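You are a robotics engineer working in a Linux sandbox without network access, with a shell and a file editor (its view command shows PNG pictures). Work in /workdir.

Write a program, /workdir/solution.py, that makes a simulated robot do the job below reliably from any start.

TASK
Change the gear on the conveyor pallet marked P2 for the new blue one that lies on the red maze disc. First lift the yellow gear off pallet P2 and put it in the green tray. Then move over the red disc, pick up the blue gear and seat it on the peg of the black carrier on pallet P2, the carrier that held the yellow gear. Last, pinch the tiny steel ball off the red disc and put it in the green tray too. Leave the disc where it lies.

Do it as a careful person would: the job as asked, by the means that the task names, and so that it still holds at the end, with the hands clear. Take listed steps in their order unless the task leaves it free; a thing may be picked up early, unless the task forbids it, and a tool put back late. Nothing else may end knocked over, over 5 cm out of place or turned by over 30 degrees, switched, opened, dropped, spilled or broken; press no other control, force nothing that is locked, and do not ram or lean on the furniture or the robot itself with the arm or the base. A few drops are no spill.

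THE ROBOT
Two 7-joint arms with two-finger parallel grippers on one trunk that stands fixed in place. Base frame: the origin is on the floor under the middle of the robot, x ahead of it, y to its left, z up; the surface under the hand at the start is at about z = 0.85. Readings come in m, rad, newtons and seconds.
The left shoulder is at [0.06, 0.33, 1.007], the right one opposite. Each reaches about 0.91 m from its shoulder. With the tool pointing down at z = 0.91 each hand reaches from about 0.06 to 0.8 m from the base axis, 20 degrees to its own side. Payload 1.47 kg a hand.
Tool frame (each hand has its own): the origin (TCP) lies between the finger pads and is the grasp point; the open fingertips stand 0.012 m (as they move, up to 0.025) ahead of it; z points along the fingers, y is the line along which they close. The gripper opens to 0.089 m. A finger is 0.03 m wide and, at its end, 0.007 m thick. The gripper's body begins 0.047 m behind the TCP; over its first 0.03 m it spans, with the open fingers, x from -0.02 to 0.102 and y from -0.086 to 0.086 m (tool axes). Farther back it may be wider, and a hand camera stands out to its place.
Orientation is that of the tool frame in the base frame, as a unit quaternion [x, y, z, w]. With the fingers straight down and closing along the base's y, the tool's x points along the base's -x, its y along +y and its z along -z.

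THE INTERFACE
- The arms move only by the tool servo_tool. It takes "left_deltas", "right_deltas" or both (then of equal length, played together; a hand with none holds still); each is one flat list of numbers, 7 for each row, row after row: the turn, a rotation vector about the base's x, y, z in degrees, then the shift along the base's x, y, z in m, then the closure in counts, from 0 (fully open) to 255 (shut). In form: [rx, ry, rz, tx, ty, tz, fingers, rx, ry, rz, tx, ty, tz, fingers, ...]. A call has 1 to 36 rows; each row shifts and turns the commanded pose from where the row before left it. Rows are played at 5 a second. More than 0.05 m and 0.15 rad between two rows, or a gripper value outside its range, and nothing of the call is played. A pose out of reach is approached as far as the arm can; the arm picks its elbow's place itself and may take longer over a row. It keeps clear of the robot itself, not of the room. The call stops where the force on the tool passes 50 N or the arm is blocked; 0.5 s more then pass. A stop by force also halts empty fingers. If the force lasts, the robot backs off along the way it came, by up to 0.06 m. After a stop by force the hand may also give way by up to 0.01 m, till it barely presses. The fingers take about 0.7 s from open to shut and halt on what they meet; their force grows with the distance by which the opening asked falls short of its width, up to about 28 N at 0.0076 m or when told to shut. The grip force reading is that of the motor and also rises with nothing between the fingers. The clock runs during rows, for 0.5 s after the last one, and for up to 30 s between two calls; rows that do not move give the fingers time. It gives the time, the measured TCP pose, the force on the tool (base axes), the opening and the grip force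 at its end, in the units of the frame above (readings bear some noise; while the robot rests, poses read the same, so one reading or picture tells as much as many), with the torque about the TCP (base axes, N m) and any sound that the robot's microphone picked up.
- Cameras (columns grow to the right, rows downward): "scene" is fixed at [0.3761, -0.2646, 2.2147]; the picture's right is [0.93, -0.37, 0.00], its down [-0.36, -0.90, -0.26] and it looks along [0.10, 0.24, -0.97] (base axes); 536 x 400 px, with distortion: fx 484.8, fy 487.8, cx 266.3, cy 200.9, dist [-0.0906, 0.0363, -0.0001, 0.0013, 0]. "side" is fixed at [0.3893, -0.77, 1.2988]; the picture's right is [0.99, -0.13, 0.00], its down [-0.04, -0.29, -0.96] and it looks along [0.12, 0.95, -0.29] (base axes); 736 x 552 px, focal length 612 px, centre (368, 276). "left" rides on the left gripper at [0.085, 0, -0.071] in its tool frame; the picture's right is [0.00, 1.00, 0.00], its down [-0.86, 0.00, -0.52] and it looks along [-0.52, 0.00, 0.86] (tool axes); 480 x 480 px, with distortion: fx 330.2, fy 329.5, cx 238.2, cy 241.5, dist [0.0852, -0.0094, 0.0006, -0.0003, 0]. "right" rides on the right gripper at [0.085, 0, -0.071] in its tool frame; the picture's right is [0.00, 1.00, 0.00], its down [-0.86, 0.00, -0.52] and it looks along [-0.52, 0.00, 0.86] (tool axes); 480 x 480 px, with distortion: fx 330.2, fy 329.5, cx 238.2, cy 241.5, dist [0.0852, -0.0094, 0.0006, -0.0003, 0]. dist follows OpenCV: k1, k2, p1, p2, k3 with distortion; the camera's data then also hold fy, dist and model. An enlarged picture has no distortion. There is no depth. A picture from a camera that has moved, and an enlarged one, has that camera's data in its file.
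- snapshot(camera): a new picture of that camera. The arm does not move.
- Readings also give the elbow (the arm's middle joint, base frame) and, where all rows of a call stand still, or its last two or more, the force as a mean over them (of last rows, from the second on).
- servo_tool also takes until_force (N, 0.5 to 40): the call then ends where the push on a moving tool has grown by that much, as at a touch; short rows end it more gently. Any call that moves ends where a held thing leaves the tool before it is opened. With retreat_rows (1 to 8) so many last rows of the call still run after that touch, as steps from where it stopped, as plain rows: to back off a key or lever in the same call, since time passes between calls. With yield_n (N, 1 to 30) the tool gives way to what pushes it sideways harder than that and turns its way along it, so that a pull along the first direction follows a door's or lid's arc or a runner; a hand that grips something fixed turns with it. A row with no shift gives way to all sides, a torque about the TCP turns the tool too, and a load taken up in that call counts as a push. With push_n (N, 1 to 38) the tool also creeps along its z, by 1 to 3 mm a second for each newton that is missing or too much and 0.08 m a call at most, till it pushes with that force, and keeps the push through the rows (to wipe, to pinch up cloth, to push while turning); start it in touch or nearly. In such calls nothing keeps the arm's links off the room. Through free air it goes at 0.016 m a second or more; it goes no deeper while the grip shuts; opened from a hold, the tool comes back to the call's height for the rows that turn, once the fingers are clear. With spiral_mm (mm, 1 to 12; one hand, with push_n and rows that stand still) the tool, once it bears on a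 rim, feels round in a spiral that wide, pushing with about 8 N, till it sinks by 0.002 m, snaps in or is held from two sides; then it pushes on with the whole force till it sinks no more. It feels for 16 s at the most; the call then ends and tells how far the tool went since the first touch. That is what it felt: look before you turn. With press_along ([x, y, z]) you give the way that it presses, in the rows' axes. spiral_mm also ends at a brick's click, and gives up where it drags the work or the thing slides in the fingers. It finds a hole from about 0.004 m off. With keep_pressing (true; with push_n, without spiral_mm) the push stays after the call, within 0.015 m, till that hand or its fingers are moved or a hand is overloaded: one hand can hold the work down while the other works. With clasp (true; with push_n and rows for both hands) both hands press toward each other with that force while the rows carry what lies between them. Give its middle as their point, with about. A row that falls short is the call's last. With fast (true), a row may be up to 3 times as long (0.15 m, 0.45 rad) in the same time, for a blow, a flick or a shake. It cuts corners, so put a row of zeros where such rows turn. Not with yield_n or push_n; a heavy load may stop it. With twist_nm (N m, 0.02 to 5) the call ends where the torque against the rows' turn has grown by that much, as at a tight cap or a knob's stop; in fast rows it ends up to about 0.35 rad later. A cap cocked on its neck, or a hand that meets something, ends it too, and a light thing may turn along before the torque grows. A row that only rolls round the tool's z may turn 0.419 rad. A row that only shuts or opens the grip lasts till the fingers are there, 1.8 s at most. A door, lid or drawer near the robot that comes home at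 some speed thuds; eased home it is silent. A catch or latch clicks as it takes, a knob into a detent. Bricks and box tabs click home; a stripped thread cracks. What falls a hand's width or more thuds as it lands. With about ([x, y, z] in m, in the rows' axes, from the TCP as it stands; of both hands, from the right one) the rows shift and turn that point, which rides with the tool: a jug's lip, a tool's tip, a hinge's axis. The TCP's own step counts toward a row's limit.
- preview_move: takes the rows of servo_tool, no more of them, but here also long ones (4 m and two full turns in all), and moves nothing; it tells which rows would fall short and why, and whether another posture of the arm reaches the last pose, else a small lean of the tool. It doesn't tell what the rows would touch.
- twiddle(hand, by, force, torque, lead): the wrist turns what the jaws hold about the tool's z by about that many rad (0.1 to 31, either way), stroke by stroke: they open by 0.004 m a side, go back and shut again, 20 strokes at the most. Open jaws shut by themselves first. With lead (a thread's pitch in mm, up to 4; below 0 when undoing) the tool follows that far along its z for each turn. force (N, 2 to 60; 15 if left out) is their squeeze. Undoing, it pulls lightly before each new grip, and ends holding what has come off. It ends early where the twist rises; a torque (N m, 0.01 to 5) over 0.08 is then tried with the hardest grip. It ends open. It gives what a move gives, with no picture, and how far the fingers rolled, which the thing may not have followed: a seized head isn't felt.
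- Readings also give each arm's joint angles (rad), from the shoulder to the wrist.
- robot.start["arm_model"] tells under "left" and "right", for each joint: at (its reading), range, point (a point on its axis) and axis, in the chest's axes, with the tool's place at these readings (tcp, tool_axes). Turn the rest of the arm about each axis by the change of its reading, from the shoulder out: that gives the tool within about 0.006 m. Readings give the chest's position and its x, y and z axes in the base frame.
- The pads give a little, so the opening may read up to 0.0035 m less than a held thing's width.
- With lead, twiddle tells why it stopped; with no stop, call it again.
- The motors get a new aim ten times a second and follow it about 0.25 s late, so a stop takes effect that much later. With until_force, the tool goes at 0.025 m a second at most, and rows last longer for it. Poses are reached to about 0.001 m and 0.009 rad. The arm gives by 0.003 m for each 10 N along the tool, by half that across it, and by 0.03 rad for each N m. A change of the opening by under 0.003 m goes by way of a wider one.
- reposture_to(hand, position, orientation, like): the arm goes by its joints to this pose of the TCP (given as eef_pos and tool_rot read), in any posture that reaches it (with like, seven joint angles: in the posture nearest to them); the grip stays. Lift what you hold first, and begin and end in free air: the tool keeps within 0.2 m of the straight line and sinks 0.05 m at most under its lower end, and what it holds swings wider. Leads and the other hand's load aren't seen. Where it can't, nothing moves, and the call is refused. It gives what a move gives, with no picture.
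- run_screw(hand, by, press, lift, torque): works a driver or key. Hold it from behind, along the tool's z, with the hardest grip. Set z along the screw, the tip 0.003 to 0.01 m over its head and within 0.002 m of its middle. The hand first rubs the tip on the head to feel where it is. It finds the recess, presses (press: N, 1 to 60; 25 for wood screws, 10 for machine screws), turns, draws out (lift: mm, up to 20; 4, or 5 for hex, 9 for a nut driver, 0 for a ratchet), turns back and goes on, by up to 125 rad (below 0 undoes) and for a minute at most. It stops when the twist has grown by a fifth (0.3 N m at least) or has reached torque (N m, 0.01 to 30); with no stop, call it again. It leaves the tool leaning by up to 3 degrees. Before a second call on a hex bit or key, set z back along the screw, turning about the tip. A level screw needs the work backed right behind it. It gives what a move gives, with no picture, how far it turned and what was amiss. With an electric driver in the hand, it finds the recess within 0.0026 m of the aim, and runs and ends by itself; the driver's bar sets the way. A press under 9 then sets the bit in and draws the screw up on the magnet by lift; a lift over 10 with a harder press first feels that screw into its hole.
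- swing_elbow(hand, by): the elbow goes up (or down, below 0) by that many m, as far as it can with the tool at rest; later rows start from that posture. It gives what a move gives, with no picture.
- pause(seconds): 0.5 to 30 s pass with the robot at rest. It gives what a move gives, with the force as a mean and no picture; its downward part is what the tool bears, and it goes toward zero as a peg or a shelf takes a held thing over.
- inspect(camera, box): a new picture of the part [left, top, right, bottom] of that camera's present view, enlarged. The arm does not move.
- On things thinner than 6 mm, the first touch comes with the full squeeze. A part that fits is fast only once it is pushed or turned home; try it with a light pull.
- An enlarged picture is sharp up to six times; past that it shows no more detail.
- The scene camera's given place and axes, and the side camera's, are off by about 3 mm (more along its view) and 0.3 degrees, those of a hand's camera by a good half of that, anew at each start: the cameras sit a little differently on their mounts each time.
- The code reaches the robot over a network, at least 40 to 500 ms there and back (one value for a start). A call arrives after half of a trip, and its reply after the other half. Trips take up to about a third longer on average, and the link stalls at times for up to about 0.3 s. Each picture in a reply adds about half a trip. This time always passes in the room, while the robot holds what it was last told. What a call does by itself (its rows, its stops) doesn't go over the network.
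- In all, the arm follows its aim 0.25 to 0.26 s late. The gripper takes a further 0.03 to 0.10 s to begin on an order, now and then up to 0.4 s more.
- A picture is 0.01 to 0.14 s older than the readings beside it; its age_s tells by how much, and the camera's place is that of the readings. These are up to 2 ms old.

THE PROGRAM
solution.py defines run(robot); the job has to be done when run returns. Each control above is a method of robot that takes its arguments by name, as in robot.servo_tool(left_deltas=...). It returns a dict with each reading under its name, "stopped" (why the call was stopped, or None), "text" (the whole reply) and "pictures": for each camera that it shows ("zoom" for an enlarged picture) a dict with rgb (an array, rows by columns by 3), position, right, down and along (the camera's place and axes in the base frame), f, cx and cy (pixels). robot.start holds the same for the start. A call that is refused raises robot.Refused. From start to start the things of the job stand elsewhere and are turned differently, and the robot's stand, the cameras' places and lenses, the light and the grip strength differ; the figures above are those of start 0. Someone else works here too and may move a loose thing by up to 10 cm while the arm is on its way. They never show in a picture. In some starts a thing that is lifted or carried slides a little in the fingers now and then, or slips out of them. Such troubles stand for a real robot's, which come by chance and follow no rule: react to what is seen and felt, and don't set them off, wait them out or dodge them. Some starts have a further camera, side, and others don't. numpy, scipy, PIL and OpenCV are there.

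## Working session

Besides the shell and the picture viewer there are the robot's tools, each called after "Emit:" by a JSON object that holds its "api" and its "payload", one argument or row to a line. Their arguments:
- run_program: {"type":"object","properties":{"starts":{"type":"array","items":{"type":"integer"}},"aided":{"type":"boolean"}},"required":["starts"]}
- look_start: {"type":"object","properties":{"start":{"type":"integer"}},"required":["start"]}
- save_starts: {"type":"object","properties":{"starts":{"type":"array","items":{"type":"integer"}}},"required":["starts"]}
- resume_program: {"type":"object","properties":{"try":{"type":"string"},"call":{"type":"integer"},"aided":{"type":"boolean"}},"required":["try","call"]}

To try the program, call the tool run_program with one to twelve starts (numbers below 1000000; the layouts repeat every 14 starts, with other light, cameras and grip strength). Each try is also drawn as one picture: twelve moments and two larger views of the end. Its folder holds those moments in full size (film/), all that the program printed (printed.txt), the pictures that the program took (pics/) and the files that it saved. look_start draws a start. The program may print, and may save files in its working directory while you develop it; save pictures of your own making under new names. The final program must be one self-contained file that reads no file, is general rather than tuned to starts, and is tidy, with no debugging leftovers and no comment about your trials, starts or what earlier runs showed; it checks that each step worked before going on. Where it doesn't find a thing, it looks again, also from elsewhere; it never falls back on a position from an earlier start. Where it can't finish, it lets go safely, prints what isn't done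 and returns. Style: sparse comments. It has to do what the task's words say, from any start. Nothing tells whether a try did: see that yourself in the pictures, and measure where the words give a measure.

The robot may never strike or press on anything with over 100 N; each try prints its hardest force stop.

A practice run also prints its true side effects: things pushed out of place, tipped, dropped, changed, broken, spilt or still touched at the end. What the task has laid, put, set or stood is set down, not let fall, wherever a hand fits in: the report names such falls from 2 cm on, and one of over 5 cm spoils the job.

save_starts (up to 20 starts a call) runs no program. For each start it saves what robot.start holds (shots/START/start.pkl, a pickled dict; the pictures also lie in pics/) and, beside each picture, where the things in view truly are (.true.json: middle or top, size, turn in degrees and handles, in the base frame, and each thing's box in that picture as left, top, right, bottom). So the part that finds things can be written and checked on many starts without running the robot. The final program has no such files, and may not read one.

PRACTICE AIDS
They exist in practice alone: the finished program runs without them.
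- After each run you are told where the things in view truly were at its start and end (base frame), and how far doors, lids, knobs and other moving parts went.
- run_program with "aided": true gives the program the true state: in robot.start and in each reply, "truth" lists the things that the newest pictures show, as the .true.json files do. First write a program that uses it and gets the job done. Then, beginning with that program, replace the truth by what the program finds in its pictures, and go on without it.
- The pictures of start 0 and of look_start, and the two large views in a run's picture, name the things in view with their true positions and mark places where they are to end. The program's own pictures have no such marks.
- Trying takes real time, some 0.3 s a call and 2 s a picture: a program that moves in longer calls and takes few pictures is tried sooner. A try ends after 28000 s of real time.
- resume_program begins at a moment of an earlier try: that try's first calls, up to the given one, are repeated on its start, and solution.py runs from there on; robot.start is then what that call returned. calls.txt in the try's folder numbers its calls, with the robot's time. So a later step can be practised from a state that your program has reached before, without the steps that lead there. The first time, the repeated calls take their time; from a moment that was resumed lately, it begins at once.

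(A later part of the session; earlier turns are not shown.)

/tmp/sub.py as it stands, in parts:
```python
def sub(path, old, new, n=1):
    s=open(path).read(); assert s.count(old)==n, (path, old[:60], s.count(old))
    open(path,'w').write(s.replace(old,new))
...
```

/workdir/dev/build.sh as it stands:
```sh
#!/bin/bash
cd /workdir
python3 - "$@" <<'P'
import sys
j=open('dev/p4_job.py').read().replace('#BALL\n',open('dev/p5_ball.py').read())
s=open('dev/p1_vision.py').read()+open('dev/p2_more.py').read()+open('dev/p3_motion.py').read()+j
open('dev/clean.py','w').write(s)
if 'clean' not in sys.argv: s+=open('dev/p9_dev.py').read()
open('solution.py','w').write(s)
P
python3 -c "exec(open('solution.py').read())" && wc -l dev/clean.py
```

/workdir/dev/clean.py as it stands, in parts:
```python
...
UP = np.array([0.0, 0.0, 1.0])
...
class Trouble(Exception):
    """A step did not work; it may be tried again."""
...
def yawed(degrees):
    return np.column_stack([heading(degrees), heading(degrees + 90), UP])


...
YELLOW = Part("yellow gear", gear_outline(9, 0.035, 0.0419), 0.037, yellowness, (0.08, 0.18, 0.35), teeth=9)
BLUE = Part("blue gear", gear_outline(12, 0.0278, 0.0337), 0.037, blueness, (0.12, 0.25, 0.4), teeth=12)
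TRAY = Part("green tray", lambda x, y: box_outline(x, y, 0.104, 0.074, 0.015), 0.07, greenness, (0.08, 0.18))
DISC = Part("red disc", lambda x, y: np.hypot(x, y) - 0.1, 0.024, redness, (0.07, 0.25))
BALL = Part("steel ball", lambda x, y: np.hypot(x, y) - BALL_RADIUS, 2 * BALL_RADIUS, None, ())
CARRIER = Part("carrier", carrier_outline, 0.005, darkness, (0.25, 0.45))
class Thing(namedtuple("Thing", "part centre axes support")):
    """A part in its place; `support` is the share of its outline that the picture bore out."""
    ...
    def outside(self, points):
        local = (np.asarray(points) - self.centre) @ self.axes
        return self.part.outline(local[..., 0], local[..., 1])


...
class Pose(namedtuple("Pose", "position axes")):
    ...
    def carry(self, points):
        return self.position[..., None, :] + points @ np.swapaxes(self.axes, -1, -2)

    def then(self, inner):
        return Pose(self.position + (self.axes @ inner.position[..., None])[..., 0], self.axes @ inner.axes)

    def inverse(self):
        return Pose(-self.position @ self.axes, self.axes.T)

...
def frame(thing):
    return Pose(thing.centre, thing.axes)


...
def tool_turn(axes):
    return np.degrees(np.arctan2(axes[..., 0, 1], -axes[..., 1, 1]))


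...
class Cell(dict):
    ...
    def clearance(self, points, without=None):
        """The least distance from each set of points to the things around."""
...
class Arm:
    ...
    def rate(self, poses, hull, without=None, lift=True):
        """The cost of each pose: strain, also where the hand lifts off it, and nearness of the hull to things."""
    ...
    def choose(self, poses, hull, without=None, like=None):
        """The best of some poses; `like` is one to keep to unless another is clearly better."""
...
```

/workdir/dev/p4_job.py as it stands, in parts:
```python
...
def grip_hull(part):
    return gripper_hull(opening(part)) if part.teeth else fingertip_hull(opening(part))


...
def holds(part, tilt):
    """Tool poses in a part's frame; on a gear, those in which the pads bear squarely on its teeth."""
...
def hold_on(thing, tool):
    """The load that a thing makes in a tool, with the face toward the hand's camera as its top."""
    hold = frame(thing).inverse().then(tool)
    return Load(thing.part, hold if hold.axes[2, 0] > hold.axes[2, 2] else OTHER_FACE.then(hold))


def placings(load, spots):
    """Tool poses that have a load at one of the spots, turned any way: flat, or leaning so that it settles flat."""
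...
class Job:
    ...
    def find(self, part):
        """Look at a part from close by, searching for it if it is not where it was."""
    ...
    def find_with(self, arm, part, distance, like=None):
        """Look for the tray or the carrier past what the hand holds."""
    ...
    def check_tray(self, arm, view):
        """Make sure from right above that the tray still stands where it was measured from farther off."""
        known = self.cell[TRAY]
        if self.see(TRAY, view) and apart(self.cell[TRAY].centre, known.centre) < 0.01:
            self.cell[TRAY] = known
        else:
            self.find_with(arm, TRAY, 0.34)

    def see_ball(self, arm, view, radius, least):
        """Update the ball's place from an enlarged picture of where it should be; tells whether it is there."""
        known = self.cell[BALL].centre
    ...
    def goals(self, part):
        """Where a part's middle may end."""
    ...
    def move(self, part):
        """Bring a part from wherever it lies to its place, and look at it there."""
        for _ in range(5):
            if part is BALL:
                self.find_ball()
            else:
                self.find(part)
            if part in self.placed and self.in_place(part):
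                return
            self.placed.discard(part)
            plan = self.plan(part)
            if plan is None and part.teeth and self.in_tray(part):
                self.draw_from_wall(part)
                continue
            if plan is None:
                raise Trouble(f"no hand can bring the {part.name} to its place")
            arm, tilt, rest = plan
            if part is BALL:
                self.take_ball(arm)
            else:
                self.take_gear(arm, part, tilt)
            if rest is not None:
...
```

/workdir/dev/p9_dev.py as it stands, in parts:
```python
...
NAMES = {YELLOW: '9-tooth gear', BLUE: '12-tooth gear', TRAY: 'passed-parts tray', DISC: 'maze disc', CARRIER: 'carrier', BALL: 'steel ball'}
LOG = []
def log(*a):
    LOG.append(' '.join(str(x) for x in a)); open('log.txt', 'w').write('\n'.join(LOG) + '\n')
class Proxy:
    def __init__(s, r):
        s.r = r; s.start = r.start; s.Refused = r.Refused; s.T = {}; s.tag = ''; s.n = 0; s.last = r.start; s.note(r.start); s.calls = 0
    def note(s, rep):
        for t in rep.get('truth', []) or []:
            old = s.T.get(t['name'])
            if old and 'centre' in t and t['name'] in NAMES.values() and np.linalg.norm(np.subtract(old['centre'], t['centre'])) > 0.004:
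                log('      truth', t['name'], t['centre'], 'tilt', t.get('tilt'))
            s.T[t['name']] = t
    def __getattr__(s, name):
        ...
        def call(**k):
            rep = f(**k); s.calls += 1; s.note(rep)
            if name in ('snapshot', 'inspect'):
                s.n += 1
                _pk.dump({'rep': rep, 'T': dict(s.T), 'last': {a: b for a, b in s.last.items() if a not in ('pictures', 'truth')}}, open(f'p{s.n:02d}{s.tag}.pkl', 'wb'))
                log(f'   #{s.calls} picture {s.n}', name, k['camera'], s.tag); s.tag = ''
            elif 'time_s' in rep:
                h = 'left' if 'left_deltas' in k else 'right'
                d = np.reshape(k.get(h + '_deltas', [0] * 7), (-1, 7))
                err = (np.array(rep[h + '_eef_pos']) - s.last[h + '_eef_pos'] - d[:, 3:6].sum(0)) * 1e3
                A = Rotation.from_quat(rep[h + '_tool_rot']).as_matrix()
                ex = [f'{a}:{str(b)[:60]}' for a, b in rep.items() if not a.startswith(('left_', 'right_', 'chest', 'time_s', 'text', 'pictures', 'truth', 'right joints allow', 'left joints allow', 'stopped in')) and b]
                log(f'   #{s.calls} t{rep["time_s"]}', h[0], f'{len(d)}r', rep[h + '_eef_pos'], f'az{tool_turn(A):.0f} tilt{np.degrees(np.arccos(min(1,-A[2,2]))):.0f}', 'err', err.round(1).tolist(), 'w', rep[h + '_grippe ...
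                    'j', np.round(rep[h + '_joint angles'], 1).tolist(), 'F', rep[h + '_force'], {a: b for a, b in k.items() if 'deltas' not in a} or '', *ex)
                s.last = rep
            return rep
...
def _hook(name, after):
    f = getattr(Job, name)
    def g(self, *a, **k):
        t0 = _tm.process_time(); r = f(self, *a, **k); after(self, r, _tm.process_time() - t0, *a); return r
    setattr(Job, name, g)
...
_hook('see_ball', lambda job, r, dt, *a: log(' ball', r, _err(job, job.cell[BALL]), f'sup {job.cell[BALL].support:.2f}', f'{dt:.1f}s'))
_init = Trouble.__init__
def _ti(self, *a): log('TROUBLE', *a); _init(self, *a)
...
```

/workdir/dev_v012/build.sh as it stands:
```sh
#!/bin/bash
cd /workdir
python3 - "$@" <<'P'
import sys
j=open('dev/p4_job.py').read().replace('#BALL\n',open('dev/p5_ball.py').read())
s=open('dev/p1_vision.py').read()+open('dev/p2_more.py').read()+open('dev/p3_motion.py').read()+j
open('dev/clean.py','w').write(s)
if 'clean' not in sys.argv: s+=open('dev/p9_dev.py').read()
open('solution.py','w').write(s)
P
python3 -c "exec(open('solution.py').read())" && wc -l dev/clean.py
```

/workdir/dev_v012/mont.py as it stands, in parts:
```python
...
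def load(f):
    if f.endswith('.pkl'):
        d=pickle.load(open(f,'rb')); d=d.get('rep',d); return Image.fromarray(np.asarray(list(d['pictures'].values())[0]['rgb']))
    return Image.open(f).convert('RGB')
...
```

```bash
cd /workdir && python3 - <<'P'
exec(open('/tmp/sub.py').read())
sub(j,'''            self.cell[TRAY] = known
        else:
            self.find_with(arm, TRAY, 0.34)
''','''            self.cell[TRAY] = known
            return
        self.find_with(arm, TRAY, 0.34)
        if YELLOW in self.placed:
            self.find_with(arm, YELLOW, 0.26)
''')
sub(j,'''            self.placed.discard(part)
            plan = self.plan(part)
''','''            self.placed.discard(part)
            if self.cell[TRAY].outside(self.cell[part].centre) < part.radius:
                self.find(TRAY)
            plan = self.plan(part)
''')
sub(h,'''            rep = f(**k); s.calls += 1; s.note(rep)
''','''            if name == 'servo_tool' and CFG.get('drops', 0) > s.drops:
                hh = 'left' if 'left_deltas' in k else 'right'; d = np.reshape(k[hh + '_deltas'], (-1, 7)).copy()
                if d[0, 6] == 255 and CFG.get('wmin', .05) < s.last[hh + '_gripper_width'] < CFG.get('wmax', 1) and len(d) > 5 and 'until_force' not in k and s.rng.random() < CFG['p']:
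                    i = s.rng.integers(int(len(d) * CFG.get('from', 0)), len(d)); d = d[:i + 2]; d[i:, 6] = 0; s.drops += 1
                    r0 = f(**{hh + '_deltas': d.ravel().tolist()}); s.calls += 1; s.note(r0); log('FORCED DROP row', i, r0[hh + '_eef_pos'])
                    k = {hh + '_deltas': [0, 0, 0, 0, 0, .02, 0] * 2 + [0, 0, 0, 0, 0, 0, 255] * 6}
            rep = f(**k); s.calls += 1; s.note(rep)
''')
sub(h,'''s.calls = 0
''','''s.calls = 0
        s.drops = 0; s.rng = np.random.default_rng(int(r.start['pictures']['scene']['rgb'][::7, ::7].sum()) + CFG.get('seed', 0)) if 'scene' in r.start['pictures'] else np.random.default_rng(0)
''')
sub(h,'''LOG = []
''','''LOG = []
CFG = {}  #CFG
''')
sub(h,'''_init = Trouble.__init__''','''_hook('draw_from_wall', lambda job, r, dt, part: log('DREW'))
_init = Trouble.__init__''')
s=open('/workdir/dev/build.sh').read()
s=s.replace("j=open('dev/p4_job.py').read().replace('#BALL\\n',open('dev/p5_ball.py').read())","j=open('dev/p4_job.py').read()").replace("s+=open('dev/p9_dev.py').read()","s+=open('dev/p9_dev.py').read().replace('{}  #CFG',sys.argv[1] if len(sys.argv)>1 else '{}')")
open('/workdir/dev/build.sh','w').write(s)
P
rm dev/p5_ball.py; dev/build.sh; cat > dev/t_plan.py <<'P'
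import sys,pickle,json,glob,time
exec(open('/workdir/dev/clean.py').read())
class R: pass
def setup(s):
    d=pickle.load(open(f'shots/{s}/start.pkl','rb')); T={}
    for f in glob.glob(f'shots/{s}/pics/*.true.json')+glob.glob(f'shots/{s+14}/pics/*.true.json'):
        for t in json.load(open(f))['things']: T[t['name']]=t
    r=R(); r.start=d; job=Job(r); c=job.cell
    y=np.array(T['9-tooth gear']['centre']); b=np.array(T['12-tooth gear']['centre'])
    c[YELLOW]=Thing(YELLOW,y,yawed(-73),1); c[BLUE]=Thing(BLUE,b,yawed(-90),1); c[DISC]=Thing(DISC,b+[-.02,0,-.03],yawed(0),1)
    c[TRAY]=Thing(TRAY,np.array(T['good tray']['top'][:2]+[.885]),yawed(T['good tray']['yaw']),1); c[CARRIER]=Thing(CARRIER,y-UP*.021,yawed(90),1)
    return job,c,T
def show(job,part,s=''):
    c=job.cell; t0=time.time(); plan=job.plan(part)
    if not plan: print(s,part.name,'NO PLAN'); return None
    arm,tilt,rest=plan; hull=grip_hull(part); H=holds(part,tilt)
    P=frame(c[part]).then(H); g=arm.choose(P,hull,part); L=hold_on(c[part],g); Q=placings(L,job.goals(part) if rest is None else [rest]); p=arm.choose(Q,hull,part)
    print(s,part.name[:6],arm.name[0],tilt,'pick az %.0f c %.1f gap %.1f'%(tool_turn(g.axes),arm.rate(P,hull,part).min(),1e3*c.clearance(g.carry(hull),part)),'place',p.position.round(3),'az %.0f c %.1f gap %.1f'%(tool_turn(p.axes),arm.rate(Q,hull,part).min(),1e3*c.clearance(p.carry(hull),part)),'' if rest is None else 'RELAY',f'{time.time()-t0:.1f}s')
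    t=Thing(part,*p.then(L.hold.inverse()),1)
    c[part]=t if t.lean<1 else Thing(part,rest,yawed(0),1)
    return rest
if __name__=='__main__':
  for s in map(int,sys.argv[1:]):
    job,c,T=setup(s)
    while show(job,YELLOW,s) is not None: pass
    c[BLUE]=Thing(BLUE,job.goals(BLUE)[0],yawed(0),1)
    c[BALL]=Thing(BALL,np.array(T['steel ball']['centre']) if 'steel ball' in T else c[DISC].centre+[-.07,-.03,.016],yawed(0),1)
    while show(job,BALL,s) is not None: pass
P
python3 dev/t_plan.py 0 1 2 3 4 5 6 7 8 9 10 11 12 13
```

```text
1280 dev/clean.py
0 yellow r 22 pick az 37 c 2.0 gap 10.1 place [0.52  0.206 0.883] az 70 c 2.5 gap 7.0  1.5s
0 steel  l 0 pick az -50 c 0.0 gap 12.8 place [0.451 0.197 0.879] az -0 c 0.7 gap 9.6  1.2s
1 yellow r 22 pick az 37 c 1.6 gap 10.1 place [0.541 0.158 0.883] az 80 c 3.0 gap 6.9  2.0s
1 steel  r 0 pick az 40 c 0.0 gap 12.8 place [0.479 0.127 0.879] az 20 c 2.4 gap 7.0  0.6s
2 yellow r 22 pick az 37 c 2.0 gap 10.1 place [0.499 0.239 0.883] az 40 c 0.4 gap 10.8  1.7s
2 steel  l 0 pick az -50 c 0.0 gap 12.8 place [0.434 0.265 0.879] az -30 c 0.6 gap 9.9  1.2s
3 yellow r 38 pick az 37 c 1.3 gap 11.6 place [0.53 0.25 0.88] az 50 c 0.7 gap 11.6 RELAY 1.6s
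3 yellow l 12 pick az -10 c 0.1 gap 11.9 place [0.474 0.453 0.881] az 0 c 0.2 gap 11.7  1.3s
3 steel  l 0 pick az -30 c 0.0 gap 12.8 place [0.45  0.517 0.879] az 110 c 1.3 gap 9.9  0.6s
4 yellow r 30 pick az 37 c 0.5 gap 11.7 place [0.44 0.24 0.88] az 60 c 0.1 gap 11.7 RELAY 1.7s
4 yellow l 12 pick az -20 c 0.1 gap 11.9 place [0.498 0.452 0.881] az 150 c 2.1 gap 12.8  1.7s
4 steel  l 0 pick az -50 c 0.0 gap 12.8 place [0.5   0.382 0.879] az 80 c 1.7 gap 8.8  0.8s
5 yellow r 22 pick az 37 c 0.9 gap 10.1 place [0.355 0.181 0.883] az 30 c 0.9 gap 10.5  2.4s
5 steel  r 0 pick az 30 c 0.0 gap 12.8 place [0.352 0.116 0.879] az 90 c 1.4 gap 8.4  0.8s
6 yellow r 30 pick az 37 c 2.9 gap 11.7 place [0.53 0.12 0.88] az 50 c 0.3 gap 11.7 RELAY 1.4s
6 yellow l 12 pick az -90 c 0.9 gap 11.9 place [0.53  0.297 0.881] az 10 c 0.5 gap 10.3  1.5s
6 steel  l 0 pick az -140 c 3.9 gap 10.2 place [0.535 0.232 0.879] az -90 c 1.8 gap 8.7  0.9s
7 yellow r 30 pick az 37 c 2.8 gap 11.7 place [0.53 0.16 0.88] az 50 c 0.2 gap 11.7 RELAY 2.0s
7 yellow l 12 pick az -10 c 0.1 gap 11.9 place [0.435 0.353 0.881] az 20 c 0.1 gap 14.5  1.3s
7 steel  l 0 pick az -50 c 0.0 gap 12.8 place [0.417 0.29  0.879] az 80 c 1.7 gap 9.2  0.7s
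8 yellow r 12 pick az 57 c 0.5 gap 12.0 place [0.248 0.245 0.881] az 80 c 0.0 gap 14.5  1.9s
8 steel  l 0 pick az -70 c 0.0 gap 12.8 place [0.293 0.199 0.879] az -40 c 1.4 gap 9.2  0.6s
9 yellow r 12 pick az 57 c 0.5 gap 12.0 place [0.239 0.258 0.881] az 90 c 0.2 gap 11.5  1.9s
9 steel  l 0 pick az -70 c 0.0 gap 12.8 place [0.294 0.216 0.879] az -30 c 1.4 gap 9.6  0.8s
10 yellow r 30 pick az 37 c 0.5 gap 11.7 place [0.48 0.2  0.88] az 50 c 0.2 gap 11.7 RELAY 1.7s
10 yellow l 22 pick az -10 c 0.2 gap 11.8 place [0.509 0.434 0.883] az 40 c 1.0 gap 9.9  1.5s
10 steel  l 0 pick az -40 c 0.0 gap 12.8 place [0.538 0.372 0.879] az -60 c 2.7 gap 7.0  0.8s
11 yellow r 22 pick az 37 c 2.0 gap 10.1 place [0.48  0.276 0.883] az 60 c 0.9 gap 10.5  1.5s
11 steel  l 0 pick az -50 c 0.0 gap 12.8 place [0.415 0.273 0.879] az -0 c 1.2 gap 8.6  0.9s
12 yellow r 22 pick az 37 c 0.8 gap 10.1 place [0.406 0.312 0.883] az 60 c 0.5 gap 10.8  1.4s
12 steel  l 0 pick az -140 c 1.1 gap 11.2 place [0.336 0.314 0.879] az -10 c 0.9 gap 9.9  1.1s
13 yellow r 22 pick az 37 c 0.8 gap 10.1 place [0.422 0.279 0.883] az 30 c 0.8 gap 10.9  1.4s
13 steel  l 0 pick az -50 c 0.0 gap 12.8 place [0.426 0.209 0.879] az -80 c 1.2 gap 9.4  1.9s
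```

Emit:
{"api": "run_program", "payload": {
  "starts": [4,8,18,20,23,24],
  "aided": true
}}

```text
start 4: the program ran to its end; ended at 238 s after 111 calls; force stops 0; side effects: none; picture: runs/013_start4/film.png
truly, at the start (base frame, m): 9-tooth gear middle [0.733, -0.144, 1.026], turned -73.0 degrees; good tray top [0.507, 0.442, 0.854], turned 83.0 degrees; 12-tooth gear middle [0.46, -0.06, 0.892], turned -90.0 degrees; carrier top [0.732, -0.143, 1.008], turned -90.0 degrees; steel ball middle [0.382, -0.022, 0.878], turned 20.0 degrees; mode switch middle [0.428, -0.612, 0.924], turned to 0.0 degrees (shut 0.0, open 90.0); start button middle [0.352, -0.607, 0.918], slid to -0.0 (shut 0.0, open 0.004); loading stop switch middle [0.428, -0.678, 0.924], turned to 0.0 degrees (shut 0.0, open 90.0); stop button middle [0.352, -0.663, 0.918], slid to -0.0 (shut 0.0, open 0.004); jog button middle [0.352, -0.719, 0.918], slid to -0.0 (shut 0.0, open 0.004); inspection stop switch middle [0.428, -0.744, 0.924], turned to 0.0 degrees (shut 0.0, open 90.0); check button middle [0.352, -0.775, 0.918], slid to -0.0 (shut 0.0, open 0.004); ring light switch middle [0.428, -0.81, 0.924], turned to 0.0 degrees (shut 0.0, open 90.0); passed-parts tray middle [0.507, 0.442, 0.885], turned 83.0 degrees; reset button middle [0.352, -0.831, 0.918], slid to -0.0 (shut 0.0, open 0.004)
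truly, at the end (base frame, m): 9-tooth gear middle [0.519, 0.449, 0.872], turned -40.0 degrees; good tray top [0.507, 0.442, 0.854], turned 83.0 degrees; 12-tooth gear middle [0.733, -0.144, 1.026], turned -100.0 degrees; carrier top [0.732, -0.143, 1.008], turned -90.0 degrees; steel ball middle [0.501, 0.382, 0.858], turned 150.0 degrees; start button middle [0.352, -0.607, 0.918], slid to -0.0 (shut 0.0, open 0.004); stop button middle [0.352, -0.663, 0.918], slid to -0.0 (shut 0.0, open 0.004); jog button middle [0.352, -0.719, 0.918], slid to -0.0 (shut 0.0, open 0.004); mode switch middle [0.428, -0.612, 0.924], turned to 0.0 degrees (shut 0.0, open 90.0); loading stop switch middle [0.428, -0.678, 0.924], turned to 0.0 degrees (shut 0.0, open 90.0); check button middle [0.352, -0.775, 0.918], slid to -0.0 (shut 0.0, open 0.004); inspection stop switch middle [0.428, -0.744, 0.924], turned to 0.0 degrees (shut 0.0, open 90.0); reset button middle [0.352, -0.831, 0.918], slid to -0.0 (shut 0.0, open 0.004); ring light switch middle [0.428, -0.81, 0.924], turned to 0.0 degrees (shut 0.0, open 90.0)
truly, parts that move: mode switch turns from 0 (shut) to 90 (open) degrees: 0 at the start, 0 to 0 on the way, 0 at the end; start button slides from 0 (shut) to 4 (open) mm: -0 at the start, -0 to -0 on the way, -0 at the end; loading stop switch turns from 0 (shut) to 90 (open) degrees: 0 at the start, 0 to 0 on the way, 0 at the end; stop button slides from 0 (shut) to 4 (open) mm: -0 at the start, -0 to -0 on the way, -0 at the end; jog button slides from 0 (shut) to 4 (open) mm: -0 at the start, -0 to -0 on the way, -0 at the end; inspection stop switch turns from 0 (shut) to 90 (open) degrees: 0 at the start, 0 to 0 on the way, 0 at the end; check button slides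 from 0 (shut) to 4 (open) mm: -0 at the start, -0 to -0 on the way, -0 at the end; ring light switch turns from 0 (shut) to 90 (open) degrees: 0 at the start, 0 to 0 on the way, 0 at the end
end 237.3 pictures 35

start 8: the program ran to its end; ended at 170 s after 86 calls; force stops 0; side effects: none; picture: runs/013_start8/film.png
truly, at the start (base frame, m): 9-tooth gear middle [0.583, -0.194, 1.026], turned -73.0 degrees; good tray top [0.249, 0.232, 0.854], turned 143.0 degrees; 12-tooth gear middle [0.31, -0.11, 0.892], turned -90.0 degrees; carrier top [0.582, -0.193, 1.008], turned -90.0 degrees; mode switch middle [0.278, -0.662, 0.924], turned to 0.0 degrees (shut 0.0, open 90.0); loading stop switch middle [0.278, -0.728, 0.924], turned to 0.0 degrees (shut 0.0, open 90.0); start button middle [0.202, -0.657, 0.918], slid to -0.0 (shut 0.0, open 0.004); conveyor pallet middle [0.583, 0.167, 0.995], turned -90.0 degrees; stop button middle [0.202, -0.713, 0.918], slid to -0.0 (shut 0.0, open 0.004); inspection stop switch middle [0.278, -0.794, 0.924], turned to 0.0 degrees (shut 0.0, open 90.0); jog button middle [0.202, -0.769, 0.918], slid to -0.0 (shut 0.0, open 0.004); ring light switch middle [0.278, -0.86, 0.924], turned to 0.0 degrees (shut 0.0, open 90.0); check button middle [0.202, -0.825, 0.918], slid to -0.0 (shut 0.0, open 0.004); passed-parts tray middle [0.249, 0.232, 0.885], turned 143.0 degrees; reset button middle [0.202, -0.881, 0.918], slid to -0.0 (shut 0.0, open 0.004); gear carrier middle [0.582, -0.193, 1.015], turned -90.0 degrees
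truly, at the end (base frame, m): 9-tooth gear middle [0.249, 0.245, 0.872], turned -50.0 degrees; good tray top [0.249, 0.232, 0.854], turned 143.0 degrees; 12-tooth gear middle [0.582, -0.194, 1.026], turned -91.0 degrees; carrier top [0.582, -0.193, 1.008], turned -90.0 degrees; steel ball middle [0.298, 0.196, 0.858], turned 142.0 degrees; start button middle [0.202, -0.657, 0.918], slid to -0.0 (shut 0.0, open 0.004); mode switch middle [0.278, -0.662, 0.924], turned to 0.0 degrees (shut 0.0, open 90.0); stop button middle [0.202, -0.713, 0.918], slid to -0.0 (shut 0.0, open 0.004); loading stop switch middle [0.278, -0.728, 0.924], turned to 0.0 degrees (shut 0.0, open 90.0); jog button middle [0.202, -0.769, 0.918], slid to -0.0 (shut 0.0, open 0.004); inspection stop switch middle [0.278, -0.794, 0.924], turned to 0.0 degrees (shut 0.0, open 90.0); check button middle [0.202, -0.825, 0.918], slid to -0.0 (shut 0.0, open 0.004); 10-tooth gear middle [0.21, 0.75, 0.868], turned 90.0 degrees; 14-tooth gear middle [0.325, 0.755, 0.868], turned 85.0 degrees; ring light switch middle [0.278, -0.86, 0.924], turned to 0.0 degrees (shut 0.0, open 90.0); reset button middle [0.202, -0.881, 0.918], slid to -0.0 (shut 0.0, open 0.004)
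truly, parts that move: mode switch turns from 0 (shut) to 90 (open) degrees: 0 at the start, 0 to 0 on the way, 0 at the end; loading stop switch turns from 0 (shut) to 90 (open) degrees: 0 at the start, 0 to 0 on the way, 0 at the end; start button slides from 0 (shut) to 4 (open) mm: -0 at the start, -0 to -0 on the way, -0 at the end; stop button slides from 0 (shut) to 4 (open) mm: -0 at the start, -0 to -0 on the way, -0 at the end; inspection stop switch turns from 0 (shut) to 90 (open) degrees: 0 at the start, 0 to 0 on the way, 0 at the end; jog button slides from 0 (shut) to 4 (open) mm: -0 at the start, -0 to -0 on the way, -0 at the end; ring light switch turns from 0 (shut) to 90 (open) degrees: 0 at the start, 0 to 0 on the way, 0 at the end; check button slides from 0 (shut) to 4 (open) mm: -0 at the start, -0 to -0 on the way, -0 at the end
end 169.3 pictures 28

start 18: the program ran to its end; ended at 348 s after 153 calls; force stops 0; side effects: none; picture: runs/013_start18/film.png
truly, at the start (base frame, m): 9-tooth gear middle [0.733, -0.144, 1.026], turned -73.0 degrees; good tray top [0.507, 0.442, 0.854], turned 83.0 degrees; 12-tooth gear middle [0.46, -0.06, 0.892], turned -90.0 degrees; carrier top [0.732, -0.143, 1.008], turned -90.0 degrees; steel ball middle [0.382, -0.022, 0.878], turned 20.0 degrees; mode switch middle [0.428, -0.612, 0.924], turned to 0.0 degrees (shut 0.0, open 90.0); start button middle [0.352, -0.607, 0.918], slid to -0.0 (shut 0.0, open 0.004); loading stop switch middle [0.428, -0.678, 0.924], turned to 0.0 degrees (shut 0.0, open 90.0); stop button middle [0.352, -0.663, 0.918], slid to -0.0 (shut 0.0, open 0.004); jog button middle [0.352, -0.719, 0.918], slid to -0.0 (shut 0.0, open 0.004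); inspection stop switch middle [0.428, -0.744, 0.924], turned to 0.0 degrees (shut 0.0, open 90.0); passed-parts tray middle [0.507, 0.442, 0.885], turned 83.0 degrees
truly, at the end (base frame, m): 9-tooth gear middle [0.51, 0.442, 0.872], turned 20.0 degrees; good tray top [0.507, 0.442, 0.854], turned 83.0 degrees; 12-tooth gear middle [0.731, -0.144, 1.026], turned -130.0 degrees; carrier top [0.732, -0.143, 1.008], turned -90.0 degrees; steel ball middle [0.518, 0.502, 0.858], turned 135.0 degrees; start button middle [0.352, -0.607, 0.918], slid to -0.0 (shut 0.0, open 0.004); mode switch middle [0.428, -0.612, 0.924], turned to 0.0 degrees (shut 0.0, open 90.0); 10-tooth gear middle [0.36, 0.8, 0.868], turned 90.0 degrees
truly, parts that move: mode switch turns from 0 (shut) to 90 (open) degrees: 0 at the start, 0 to 0 on the way, 0 at the end; start button slides from 0 (shut) to 4 (open) mm: -0 at the start, -0 to -0 on the way, -0 at the end; loading stop switch turns from 0 (shut) to 90 (open) degrees: 0 at the start, 0 to 0 on the way, 0 at the end; stop button slides from 0 (shut) to 4 (open) mm: -0 at the start, -0 to -0 on the way, -0 at the end; jog button slides from 0 (shut) to 4 (open) mm: -0 at the start, -0 to -0 on the way, -0 at the end; inspection stop switch turns from 0 (shut) to 90 (open) degrees: 0 at the start, 0 to 0 on the way, 0 at the end; loading stop finger slides from 0 (shut) to 42 (open) mm: -0 at the start, -0 to -0 on the way, -0 at the end; inspection stop finger slides from 0 (shut) to 42 (open) mm: -0 at the start, -0 to -0 on the way, -0 at the end
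Setback: the yellow gear slipped out of the right hand
Setback: the right hand has no way in
Setback: the right hand has no way in
end 346.0 pictures 45

start 20: the program ran to its end; ended at 317 s after 174 calls; force stops 0; side effects: none; picture: runs/013_start20/film.png
truly, at the start (base frame, m): 9-tooth gear middle [0.783, -0.143, 1.026], turned -73.0 degrees; good tray top [0.539, 0.287, 0.854], turned 86.0 degrees; 12-tooth gear middle [0.51, -0.06, 0.892], turned -90.0 degrees; carrier top [0.782, -0.143, 1.008], turned -90.0 degrees; steel ball middle [0.576, -0.074, 0.878], turned 25.0 degrees; passed-parts tray middle [0.539, 0.287, 0.885], turned 86.0 degrees; maze disc middle [0.49, -0.06, 0.862], turned -90.0 degrees
truly, at the end (base frame, m): 9-tooth gear middle [0.524, 0.287, 0.872], turned 19.0 degrees; good tray top [0.539, 0.287, 0.854], turned 86.0 degrees; 12-tooth gear middle [0.782, -0.142, 1.026], turned -130.0 degrees; carrier top [0.782, -0.143, 1.008], turned -90.0 degrees; steel ball middle [0.542, 0.346, 0.858], turned -115.0 degrees; start button middle [0.402, -0.607, 0.918], slid to -0.0 (shut 0.0, open 0.004); stop button middle [0.402, -0.663, 0.918], slid to -0.0 (shut 0.0, open 0.004); jog button middle [0.402, -0.719, 0.918], slid to -0.0 (shut 0.0, open 0.004); mode switch middle [0.478, -0.612, 0.924], turned to 0.0 degrees (shut 0.0, open 90.0); check button middle [0.402, -0.775, 0.918], slid to -0.0 (shut 0.0, open 0.004); loading stop switch middle [0.478, -0.678, 0.924], turned to 0.0 degrees (shut 0.0, open 90.0); inspection stop switch middle [0.478, -0.744, 0.924], turned to 0.0 degrees (shut 0.0, open 90.0); reset button middle [0.402, -0.831, 0.918], slid to -0.0 (shut 0.0, open 0.004)
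truly, parts that move: start button slides from 0 (shut) to 4 (open) mm: -0 at the start, -0 to -0 on the way, -0 at the end; stop button slides from 0 (shut) to 4 (open) mm: -0 at the start, -0 to -0 on the way, -0 at the end; jog button slides from 0 (shut) to 4 (open) mm: -0 at the start, -0 to -0 on the way, -0 at the end; mode switch turns from 0 (shut) to 90 (open) degrees: 0 at the start, 0 to 0 on the way, 0 at the end; check button slides from 0 (shut) to 4 (open) mm: -0 at the start, -0 to -0 on the way, -0 at the end; loading stop switch turns from 0 (shut) to 90 (open) degrees: 0 at the start, 0 to 0 on the way, 0 at the end; inspection stop switch turns from 0 (shut) to 90 (open) degrees: 0 at the start, 0 to 0 on the way, 0 at the end; reset button slides from 0 (shut) to 4 (open) mm: -0 at the start, -0 to -0 on the way, -0 at the end
Setback: the right hand has no way in
Setback: the right hand has no way in
Setback: the blue gear slipped out of the right hand
end 316.5 pictures 50

start 23: the program ran to its end; ended at 177 s after 91 calls; force stops 0; side effects: none; picture: runs/013_start23/film.png
truly, at the start (base frame, m): 9-tooth gear middle [0.583, -0.194, 1.026], turned -73.0 degrees; good tray top [0.242, 0.245, 0.854], turned 151.0 degrees; 12-tooth gear middle [0.31, -0.11, 0.892], turned -90.0 degrees; carrier top [0.582, -0.193, 1.008], turned -90.0 degrees; steel ball middle [0.26, -0.167, 0.878], turned 130.0 degrees; loading stop finger middle [0.557, 0.08, 0.983], slid to -0.0 (shut 0.0, open 0.042); conveyor pallet middle [0.583, 0.167, 0.995], turned -90.0 degrees; passed-parts tray middle [0.242, 0.245, 0.885], turned 151.0 degrees; gear carrier middle [0.582, -0.193, 1.015], turned -90.0 degrees; conveyor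 pallet middle [0.582, -0.193, 0.995], turned -90.0 degrees; maze disc middle [0.29, -0.11, 0.862], turned -90.0 degrees; inspection stop finger middle [0.557, -0.28, 0.983], slid to -0.0 (shut 0.0, open 0.042)
truly, at the end (base frame, m): 9-tooth gear middle [0.24, 0.258, 0.872], turned -40.0 degrees; good tray top [0.242, 0.244, 0.854], turned 151.0 degrees; 12-tooth gear middle [0.583, -0.191, 1.026], turned -90.0 degrees; carrier top [0.583, -0.193, 1.008], turned -90.0 degrees; steel ball middle [0.294, 0.217, 0.858], turned 169.0 degrees; start button middle [0.202, -0.657, 0.918], slid to -0.0 (shut 0.0, open 0.004); mode switch middle [0.278, -0.662, 0.924], turned to 0.0 degrees (shut 0.0, open 90.0); stop button middle [0.202, -0.713, 0.918], slid to -0.0 (shut 0.0, open 0.004); loading stop switch middle [0.278, -0.728, 0.924], turned to 0.0 degrees (shut 0.0, open 90.0); jog button middle [0.202, -0.769, 0.918], slid to -0.0 (shut 0.0, open 0.004); inspection stop switch middle [0.278, -0.794, 0.924], turned to 0.0 degrees (shut 0.0, open 90.0); 10-tooth gear middle [0.21, 0.75, 0.868], turned 90.0 degrees; check button middle [0.202, -0.825, 0.918], slid to -0.0 (shut 0.0, open 0.004); 14-tooth gear middle [0.325, 0.755, 0.868], turned 85.0 degrees; speed dial middle [0.362, -0.882, 0.924], turned to 90.0 degrees (shut 0.0, open 180.0)
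truly, parts that move: loading stop finger slides from 0 (shut) to 42 (open) mm: -0 at the start, -0 to -0 on the way, -0 at the end; inspection stop finger slides from 0 (shut) to 42 (open) mm: -0 at the start, -0 to -0 on the way, -0 at the end; jog button slides from 0 (shut) to 4 (open) mm: -0 at the start, -0 to -0 on the way, -0 at the end; inspection stop switch turns from 0 (shut) to 90 (open) degrees: 0 at the start, 0 to 0 on the way, 0 at the end; check button slides from 0 (shut) to 4 (open) mm: -0 at the start, -0 to -0 on the way, -0 at the end; ring light switch turns from 0 (shut) to 90 (open) degrees: 0 at the start, 0 to 0 on the way, 0 at the end; reset button slides from 0 (shut) to 4 (open) mm: -0 at the start, -0 to -0 on the way, -0 at the end; speed dial turns from 0 (shut) to 180 (open) degrees: 90 at the start, 90 to 90 on the way, 90 at the end
end 176.7 pictures 30

start 24: the program ran to its end; ended at 214 s after 109 calls; force stops 0; side effects: none; picture: runs/013_start24/film.png
truly, at the start (base frame, m): 9-tooth gear middle [0.733, -0.144, 1.026], turned -73.0 degrees; good tray top [0.513, 0.426, 0.854], turned 115.0 degrees; 12-tooth gear middle [0.46, -0.06, 0.892], turned -90.0 degrees; carrier top [0.732, -0.143, 1.008], turned -90.0 degrees; steel ball middle [0.427, 0.029, 0.878], turned 71.0 degrees; mode switch middle [0.428, -0.612, 0.924], turned to 0.0 degrees (shut 0.0, open 90.0); start button middle [0.352, -0.607, 0.918], slid to -0.0 (shut 0.0, open 0.004); loading stop switch middle [0.428, -0.678, 0.924], turned to 0.0 degrees (shut 0.0, open 90.0); stop button middle [0.352, -0.663, 0.918], slid to -0.0 (shut 0.0, open 0.004); jog button middle [0.352, -0.719, 0.918], slid to -0.0 (shut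 0.0, open 0.004); inspection stop switch middle [0.428, -0.744, 0.924], turned to 0.0 degrees (shut 0.0, open 90.0); check button middle [0.352, -0.775, 0.918], slid to -0.0 (shut 0.0, open 0.004); ring light switch middle [0.428, -0.81, 0.924], turned to 0.0 degrees (shut 0.0, open 90.0); speed dial middle [0.512, -0.832, 0.924], turned to 90.0 degrees (shut 0.0, open 180.0); passed-parts tray middle [0.513, 0.426, 0.885], turned 115.0 degrees
truly, at the end (base frame, m): 9-tooth gear middle [0.526, 0.42, 0.872], turned -40.0 degrees; good tray top [0.513, 0.426, 0.854], turned 115.0 degrees; 12-tooth gear middle [0.733, -0.142, 1.026], turned -100.0 degrees; carrier top [0.733, -0.143, 1.008], turned -90.0 degrees; steel ball middle [0.489, 0.476, 0.858], turned 50.0 degrees; start button middle [0.352, -0.607, 0.918], slid to -0.0 (shut 0.0, open 0.004); stop button middle [0.352, -0.663, 0.918], slid to -0.0 (shut 0.0, open 0.004); mode switch middle [0.428, -0.612, 0.924], turned to 0.0 degrees (shut 0.0, open 90.0); loading stop switch middle [0.428, -0.678, 0.924], turned to 0.0 degrees (shut 0.0, open 90.0); check button middle [0.352, -0.775, 0.918], slid to -0.0 (shut 0.0, open 0.004); inspection stop switch middle [0.428, -0.744, 0.924], turned to 0.0 degrees (shut 0.0, open 90.0); ring light switch middle [0.428, -0.81, 0.924], turned to 0.0 degrees (shut 0.0, open 90.0); 10-tooth gear middle [0.36, 0.8, 0.868], turned 90.0 degrees
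truly, parts that move: mode switch turns from 0 (shut) to 90 (open) degrees: 0 at the start, 0 to 0 on the way, 0 at the end; start button slides from 0 (shut) to 4 (open) mm: -0 at the start, -0 to -0 on the way, -0 at the end; loading stop switch turns from 0 (shut) to 90 (open) degrees: 0 at the start, 0 to 0 on the way, 0 at the end; stop button slides from 0 (shut) to 4 (open) mm: -0 at the start, -0 to -0 on the way, -0 at the end; jog button slides from 0 (shut) to 4 (open) mm: -0 at the start, -0 to -0 on the way, -0 at the end; inspection stop switch turns from 0 (shut) to 90 (open) degrees: 0 at the start, 0 to 0 on the way, 0 at the end; check button slides from 0 (shut) to 4 (open) mm: -0 at the start, -0 to -0 on the way, -0 at the end; ring light switch turns from 0 (shut) to 90 (open) degrees: 0 at the start, 0 to 0 on the way, 0 at the end
end 214.1 pictures 32
```

```bash
cd /workdir && cat > dev/short.sh <<'P'
#!/bin/bash
# short.sh run_dir  : compact log
sed 's/ j \[[^]]*\]//; s/ F \[[^]]*\]//; s/\(tilt[0-9]*\) err \[[^]]*\]/\1/; s/stopped:stopped in row \([0-9]*\) ([a-z]* hand): /STOP\1 /; s/{.until_force.: \([0-9.]*\)}/uf\1/; s/, /,/g; s/  */ /g; s/ cam .*//' $1/log.txt | grep -v ' picture ' | cut -c1-130
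P
chmod +x dev/short.sh; for s in 18 20; do echo == $s; dev/short.sh runs/013_start$s | grep -v '^ #' | grep -v truth | grep -B4 -A2 'no way in'; done
```

```text
== 18
 see blue gear True [0.458,-0.061,0.893] err [1.1,0.6,1.3] yaw -180 lean 0.0 sup 0.74 0.5s
 see blue gear True [0.458,-0.061,0.893] err [1.0,0.7,1.3] yaw 30 lean 0.0 sup 0.76 0.5s
 load [0.65,-0.202,1.077] err [0.9,0.8,1.0] hold [-13.4,-0.6,23.7] tilt 17.9
 see carrier True [0.733,-0.142,1.007] err [1.3,0.5,2.0] yaw 90 lean 0.0 sup 0.96 0.3s
TROUBLE the right hand has no way in
 load [0.474,-0.325,0.907] err [0.5,0.2,-0.1] hold [-13.3,-0.9,23.2] tilt 17.6
 see red disc True [0.435,-0.061,0.862] err [0.8,3.8,0.0] yaw 54 lean 0.0 sup 0.97 0.0s
--
 see blue gear True [0.57,-0.33,0.869] err [1.2,0.2,1.3] yaw 169 lean 0.0 sup 0.89 0.2s
 see blue gear True [0.57,-0.33,0.869] err [1.2,0.3,1.4] yaw -161 lean 0.0 sup 0.84 0.3s
 load [0.65,-0.201,1.079] err [1.0,0.6,0.5] hold [-12.5,-0.0,20.8] tilt 16.8
 see carrier True [0.733,-0.143,1.007] err [1.3,0.3,2.0] yaw 90 lean 0.0 sup 0.91 0.3s
TROUBLE the right hand has no way in
 load [0.477,0.118,0.91] err [0.6,0.9,0.7] hold [-12.0,0.3,21.4] tilt 16.7
 see red disc True [0.434,-0.062,0.862] err [0.5,2.5,0.0] yaw 54 lean 0.0 sup 0.94 0.0s
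== 20
 see blue gear True [0.51,-0.06,0.893] err [-0.1,0.1,0.9] yaw 60 lean 0.0 sup 0.83 0.2s
 load [0.698,-0.203,1.084] err [-2.1,-0.5,13.6] hold [-8.0,-1.4,14.5] tilt 30.1
 see carrier True [0.782,-0.142,1.006] err [0.1,0.5,0.1] yaw -90 lean 0.0 sup 0.82 0.3s
 load [0.784,-0.14,1.063] err [-0.4,0.5,0.9] hold [-12.8,-0.4,26.7] tilt 17.3
TROUBLE the right hand has no way in
 load [0.53,-0.238,0.909] err [0.6,-0.2,-0.2] hold [-13.3,0.3,27.1] tilt 16.6
 see red disc True [0.488,-0.059,0.862] err [-2.3,0.8,0.0] yaw 27 lean 0.0 sup 0.97 0.0s
--
 see blue gear True [0.528,-0.239,0.868] err [-0.5,-0.3,-0.0] yaw 120 lean 0.0 sup 0.80 0.3s
 see blue gear True [0.529,-0.239,0.869] err [-0.3,-0.2,0.5] yaw 120 lean 0.0 sup 0.82 0.2s
 load [0.69,-0.184,1.066] err [0.5,-0.1,0.0] hold [-16.9,-0.5,30.8] tilt 6.0
 see carrier True [0.782,-0.142,1.006] err [0.1,0.7,0.1] yaw -90 lean 0.0 sup 0.83 0.5s
TROUBLE the right hand has no way in
 load [0.487,-0.32,0.909] err [-0.6,-0.1,-0.5] hold [-17.6,-0.4,30.9] tilt 5.4
 see red disc True [0.487,-0.059,0.862] err [-2.8,0.6,0.0] yaw 27 lean 0.0 sup 0.94 0.0s
```

```bash
cd /workdir; ls; ls dev; wc -l dev/*.py; cat dev/build.sh; cat /tmp/sub.py; cat dev/short.sh
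```

```text
dev
dev_v012
pics
runs
shots
solution.py
start0
summ.py
ball_data.py
build.sh
clean.py
lib0.py
mont.py
p1_vision.py
p2_more.py
p3_motion.py
p4_job.py
p9_dev.py
short.sh
t_ball.py
t_cal.py
t_crop.py
t_gear.py
t_hand.py
t_plan.py
t_scene.py
t_side.py
    22 dev/ball_data.py
  1280 dev/clean.py
    52 dev/lib0.py
    14 dev/mont.py
   341 dev/p1_vision.py
    95 dev/p2_more.py
   356 dev/p3_motion.py
   488 dev/p4_job.py
    76 dev/p9_dev.py
    26 dev/t_ball.py
    34 dev/t_cal.py
    13 dev/t_crop.py
    26 dev/t_gear.py
    25 dev/t_hand.py
    28 dev/t_plan.py
    15 dev/t_scene.py
    18 dev/t_side.py
  2909 total
#!/bin/bash
cd /workdir
python3 - "$@" <<'P'
import sys
j=open('dev/p4_job.py').read()
s=open('dev/p1_vision.py').read()+open('dev/p2_more.py').read()+open('dev/p3_motion.py').read()+j
open('dev/clean.py','w').write(s)
if 'clean' not in sys.argv: s+=open('dev/p9_dev.py').read().replace('{}  #CFG',sys.argv[1] if len(sys.argv)>1 else '{}')
open('solution.py','w').write(s)
P
python3 -c "exec(open('solution.py').read())" && wc -l dev/clean.py
def sub(path, old, new, n=1):
    s=open(path).read(); assert s.count(old)==n, (path, old[:60], s.count(old))
    open(path,'w').write(s.replace(old,new))
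v='/workdir/dev/p1_vision.py'; w='/workdir/dev/p2_more.py'; m='/workdir/dev/p3_motion.py'; j='/workdir/dev/p4_job.py'; b='/workdir/dev/p5_ball.py'; h='/workdir/dev/p9_dev.py'
#!/bin/bash
# short.sh run_dir  : compact log
sed 's/ j \[[^]]*\]//; s/ F \[[^]]*\]//; s/\(tilt[0-9]*\) err \[[^]]*\]/\1/; s/stopped:stopped in row \([0-9]*\) ([a-z]* hand): /STOP\1 /; s/{.until_force.: \([0-9.]*\)}/uf\1/; s/, /,/g; s/  */ /g; s/ cam .*//' $1/log.txt | grep -v ' picture ' | cut -c1-130
```

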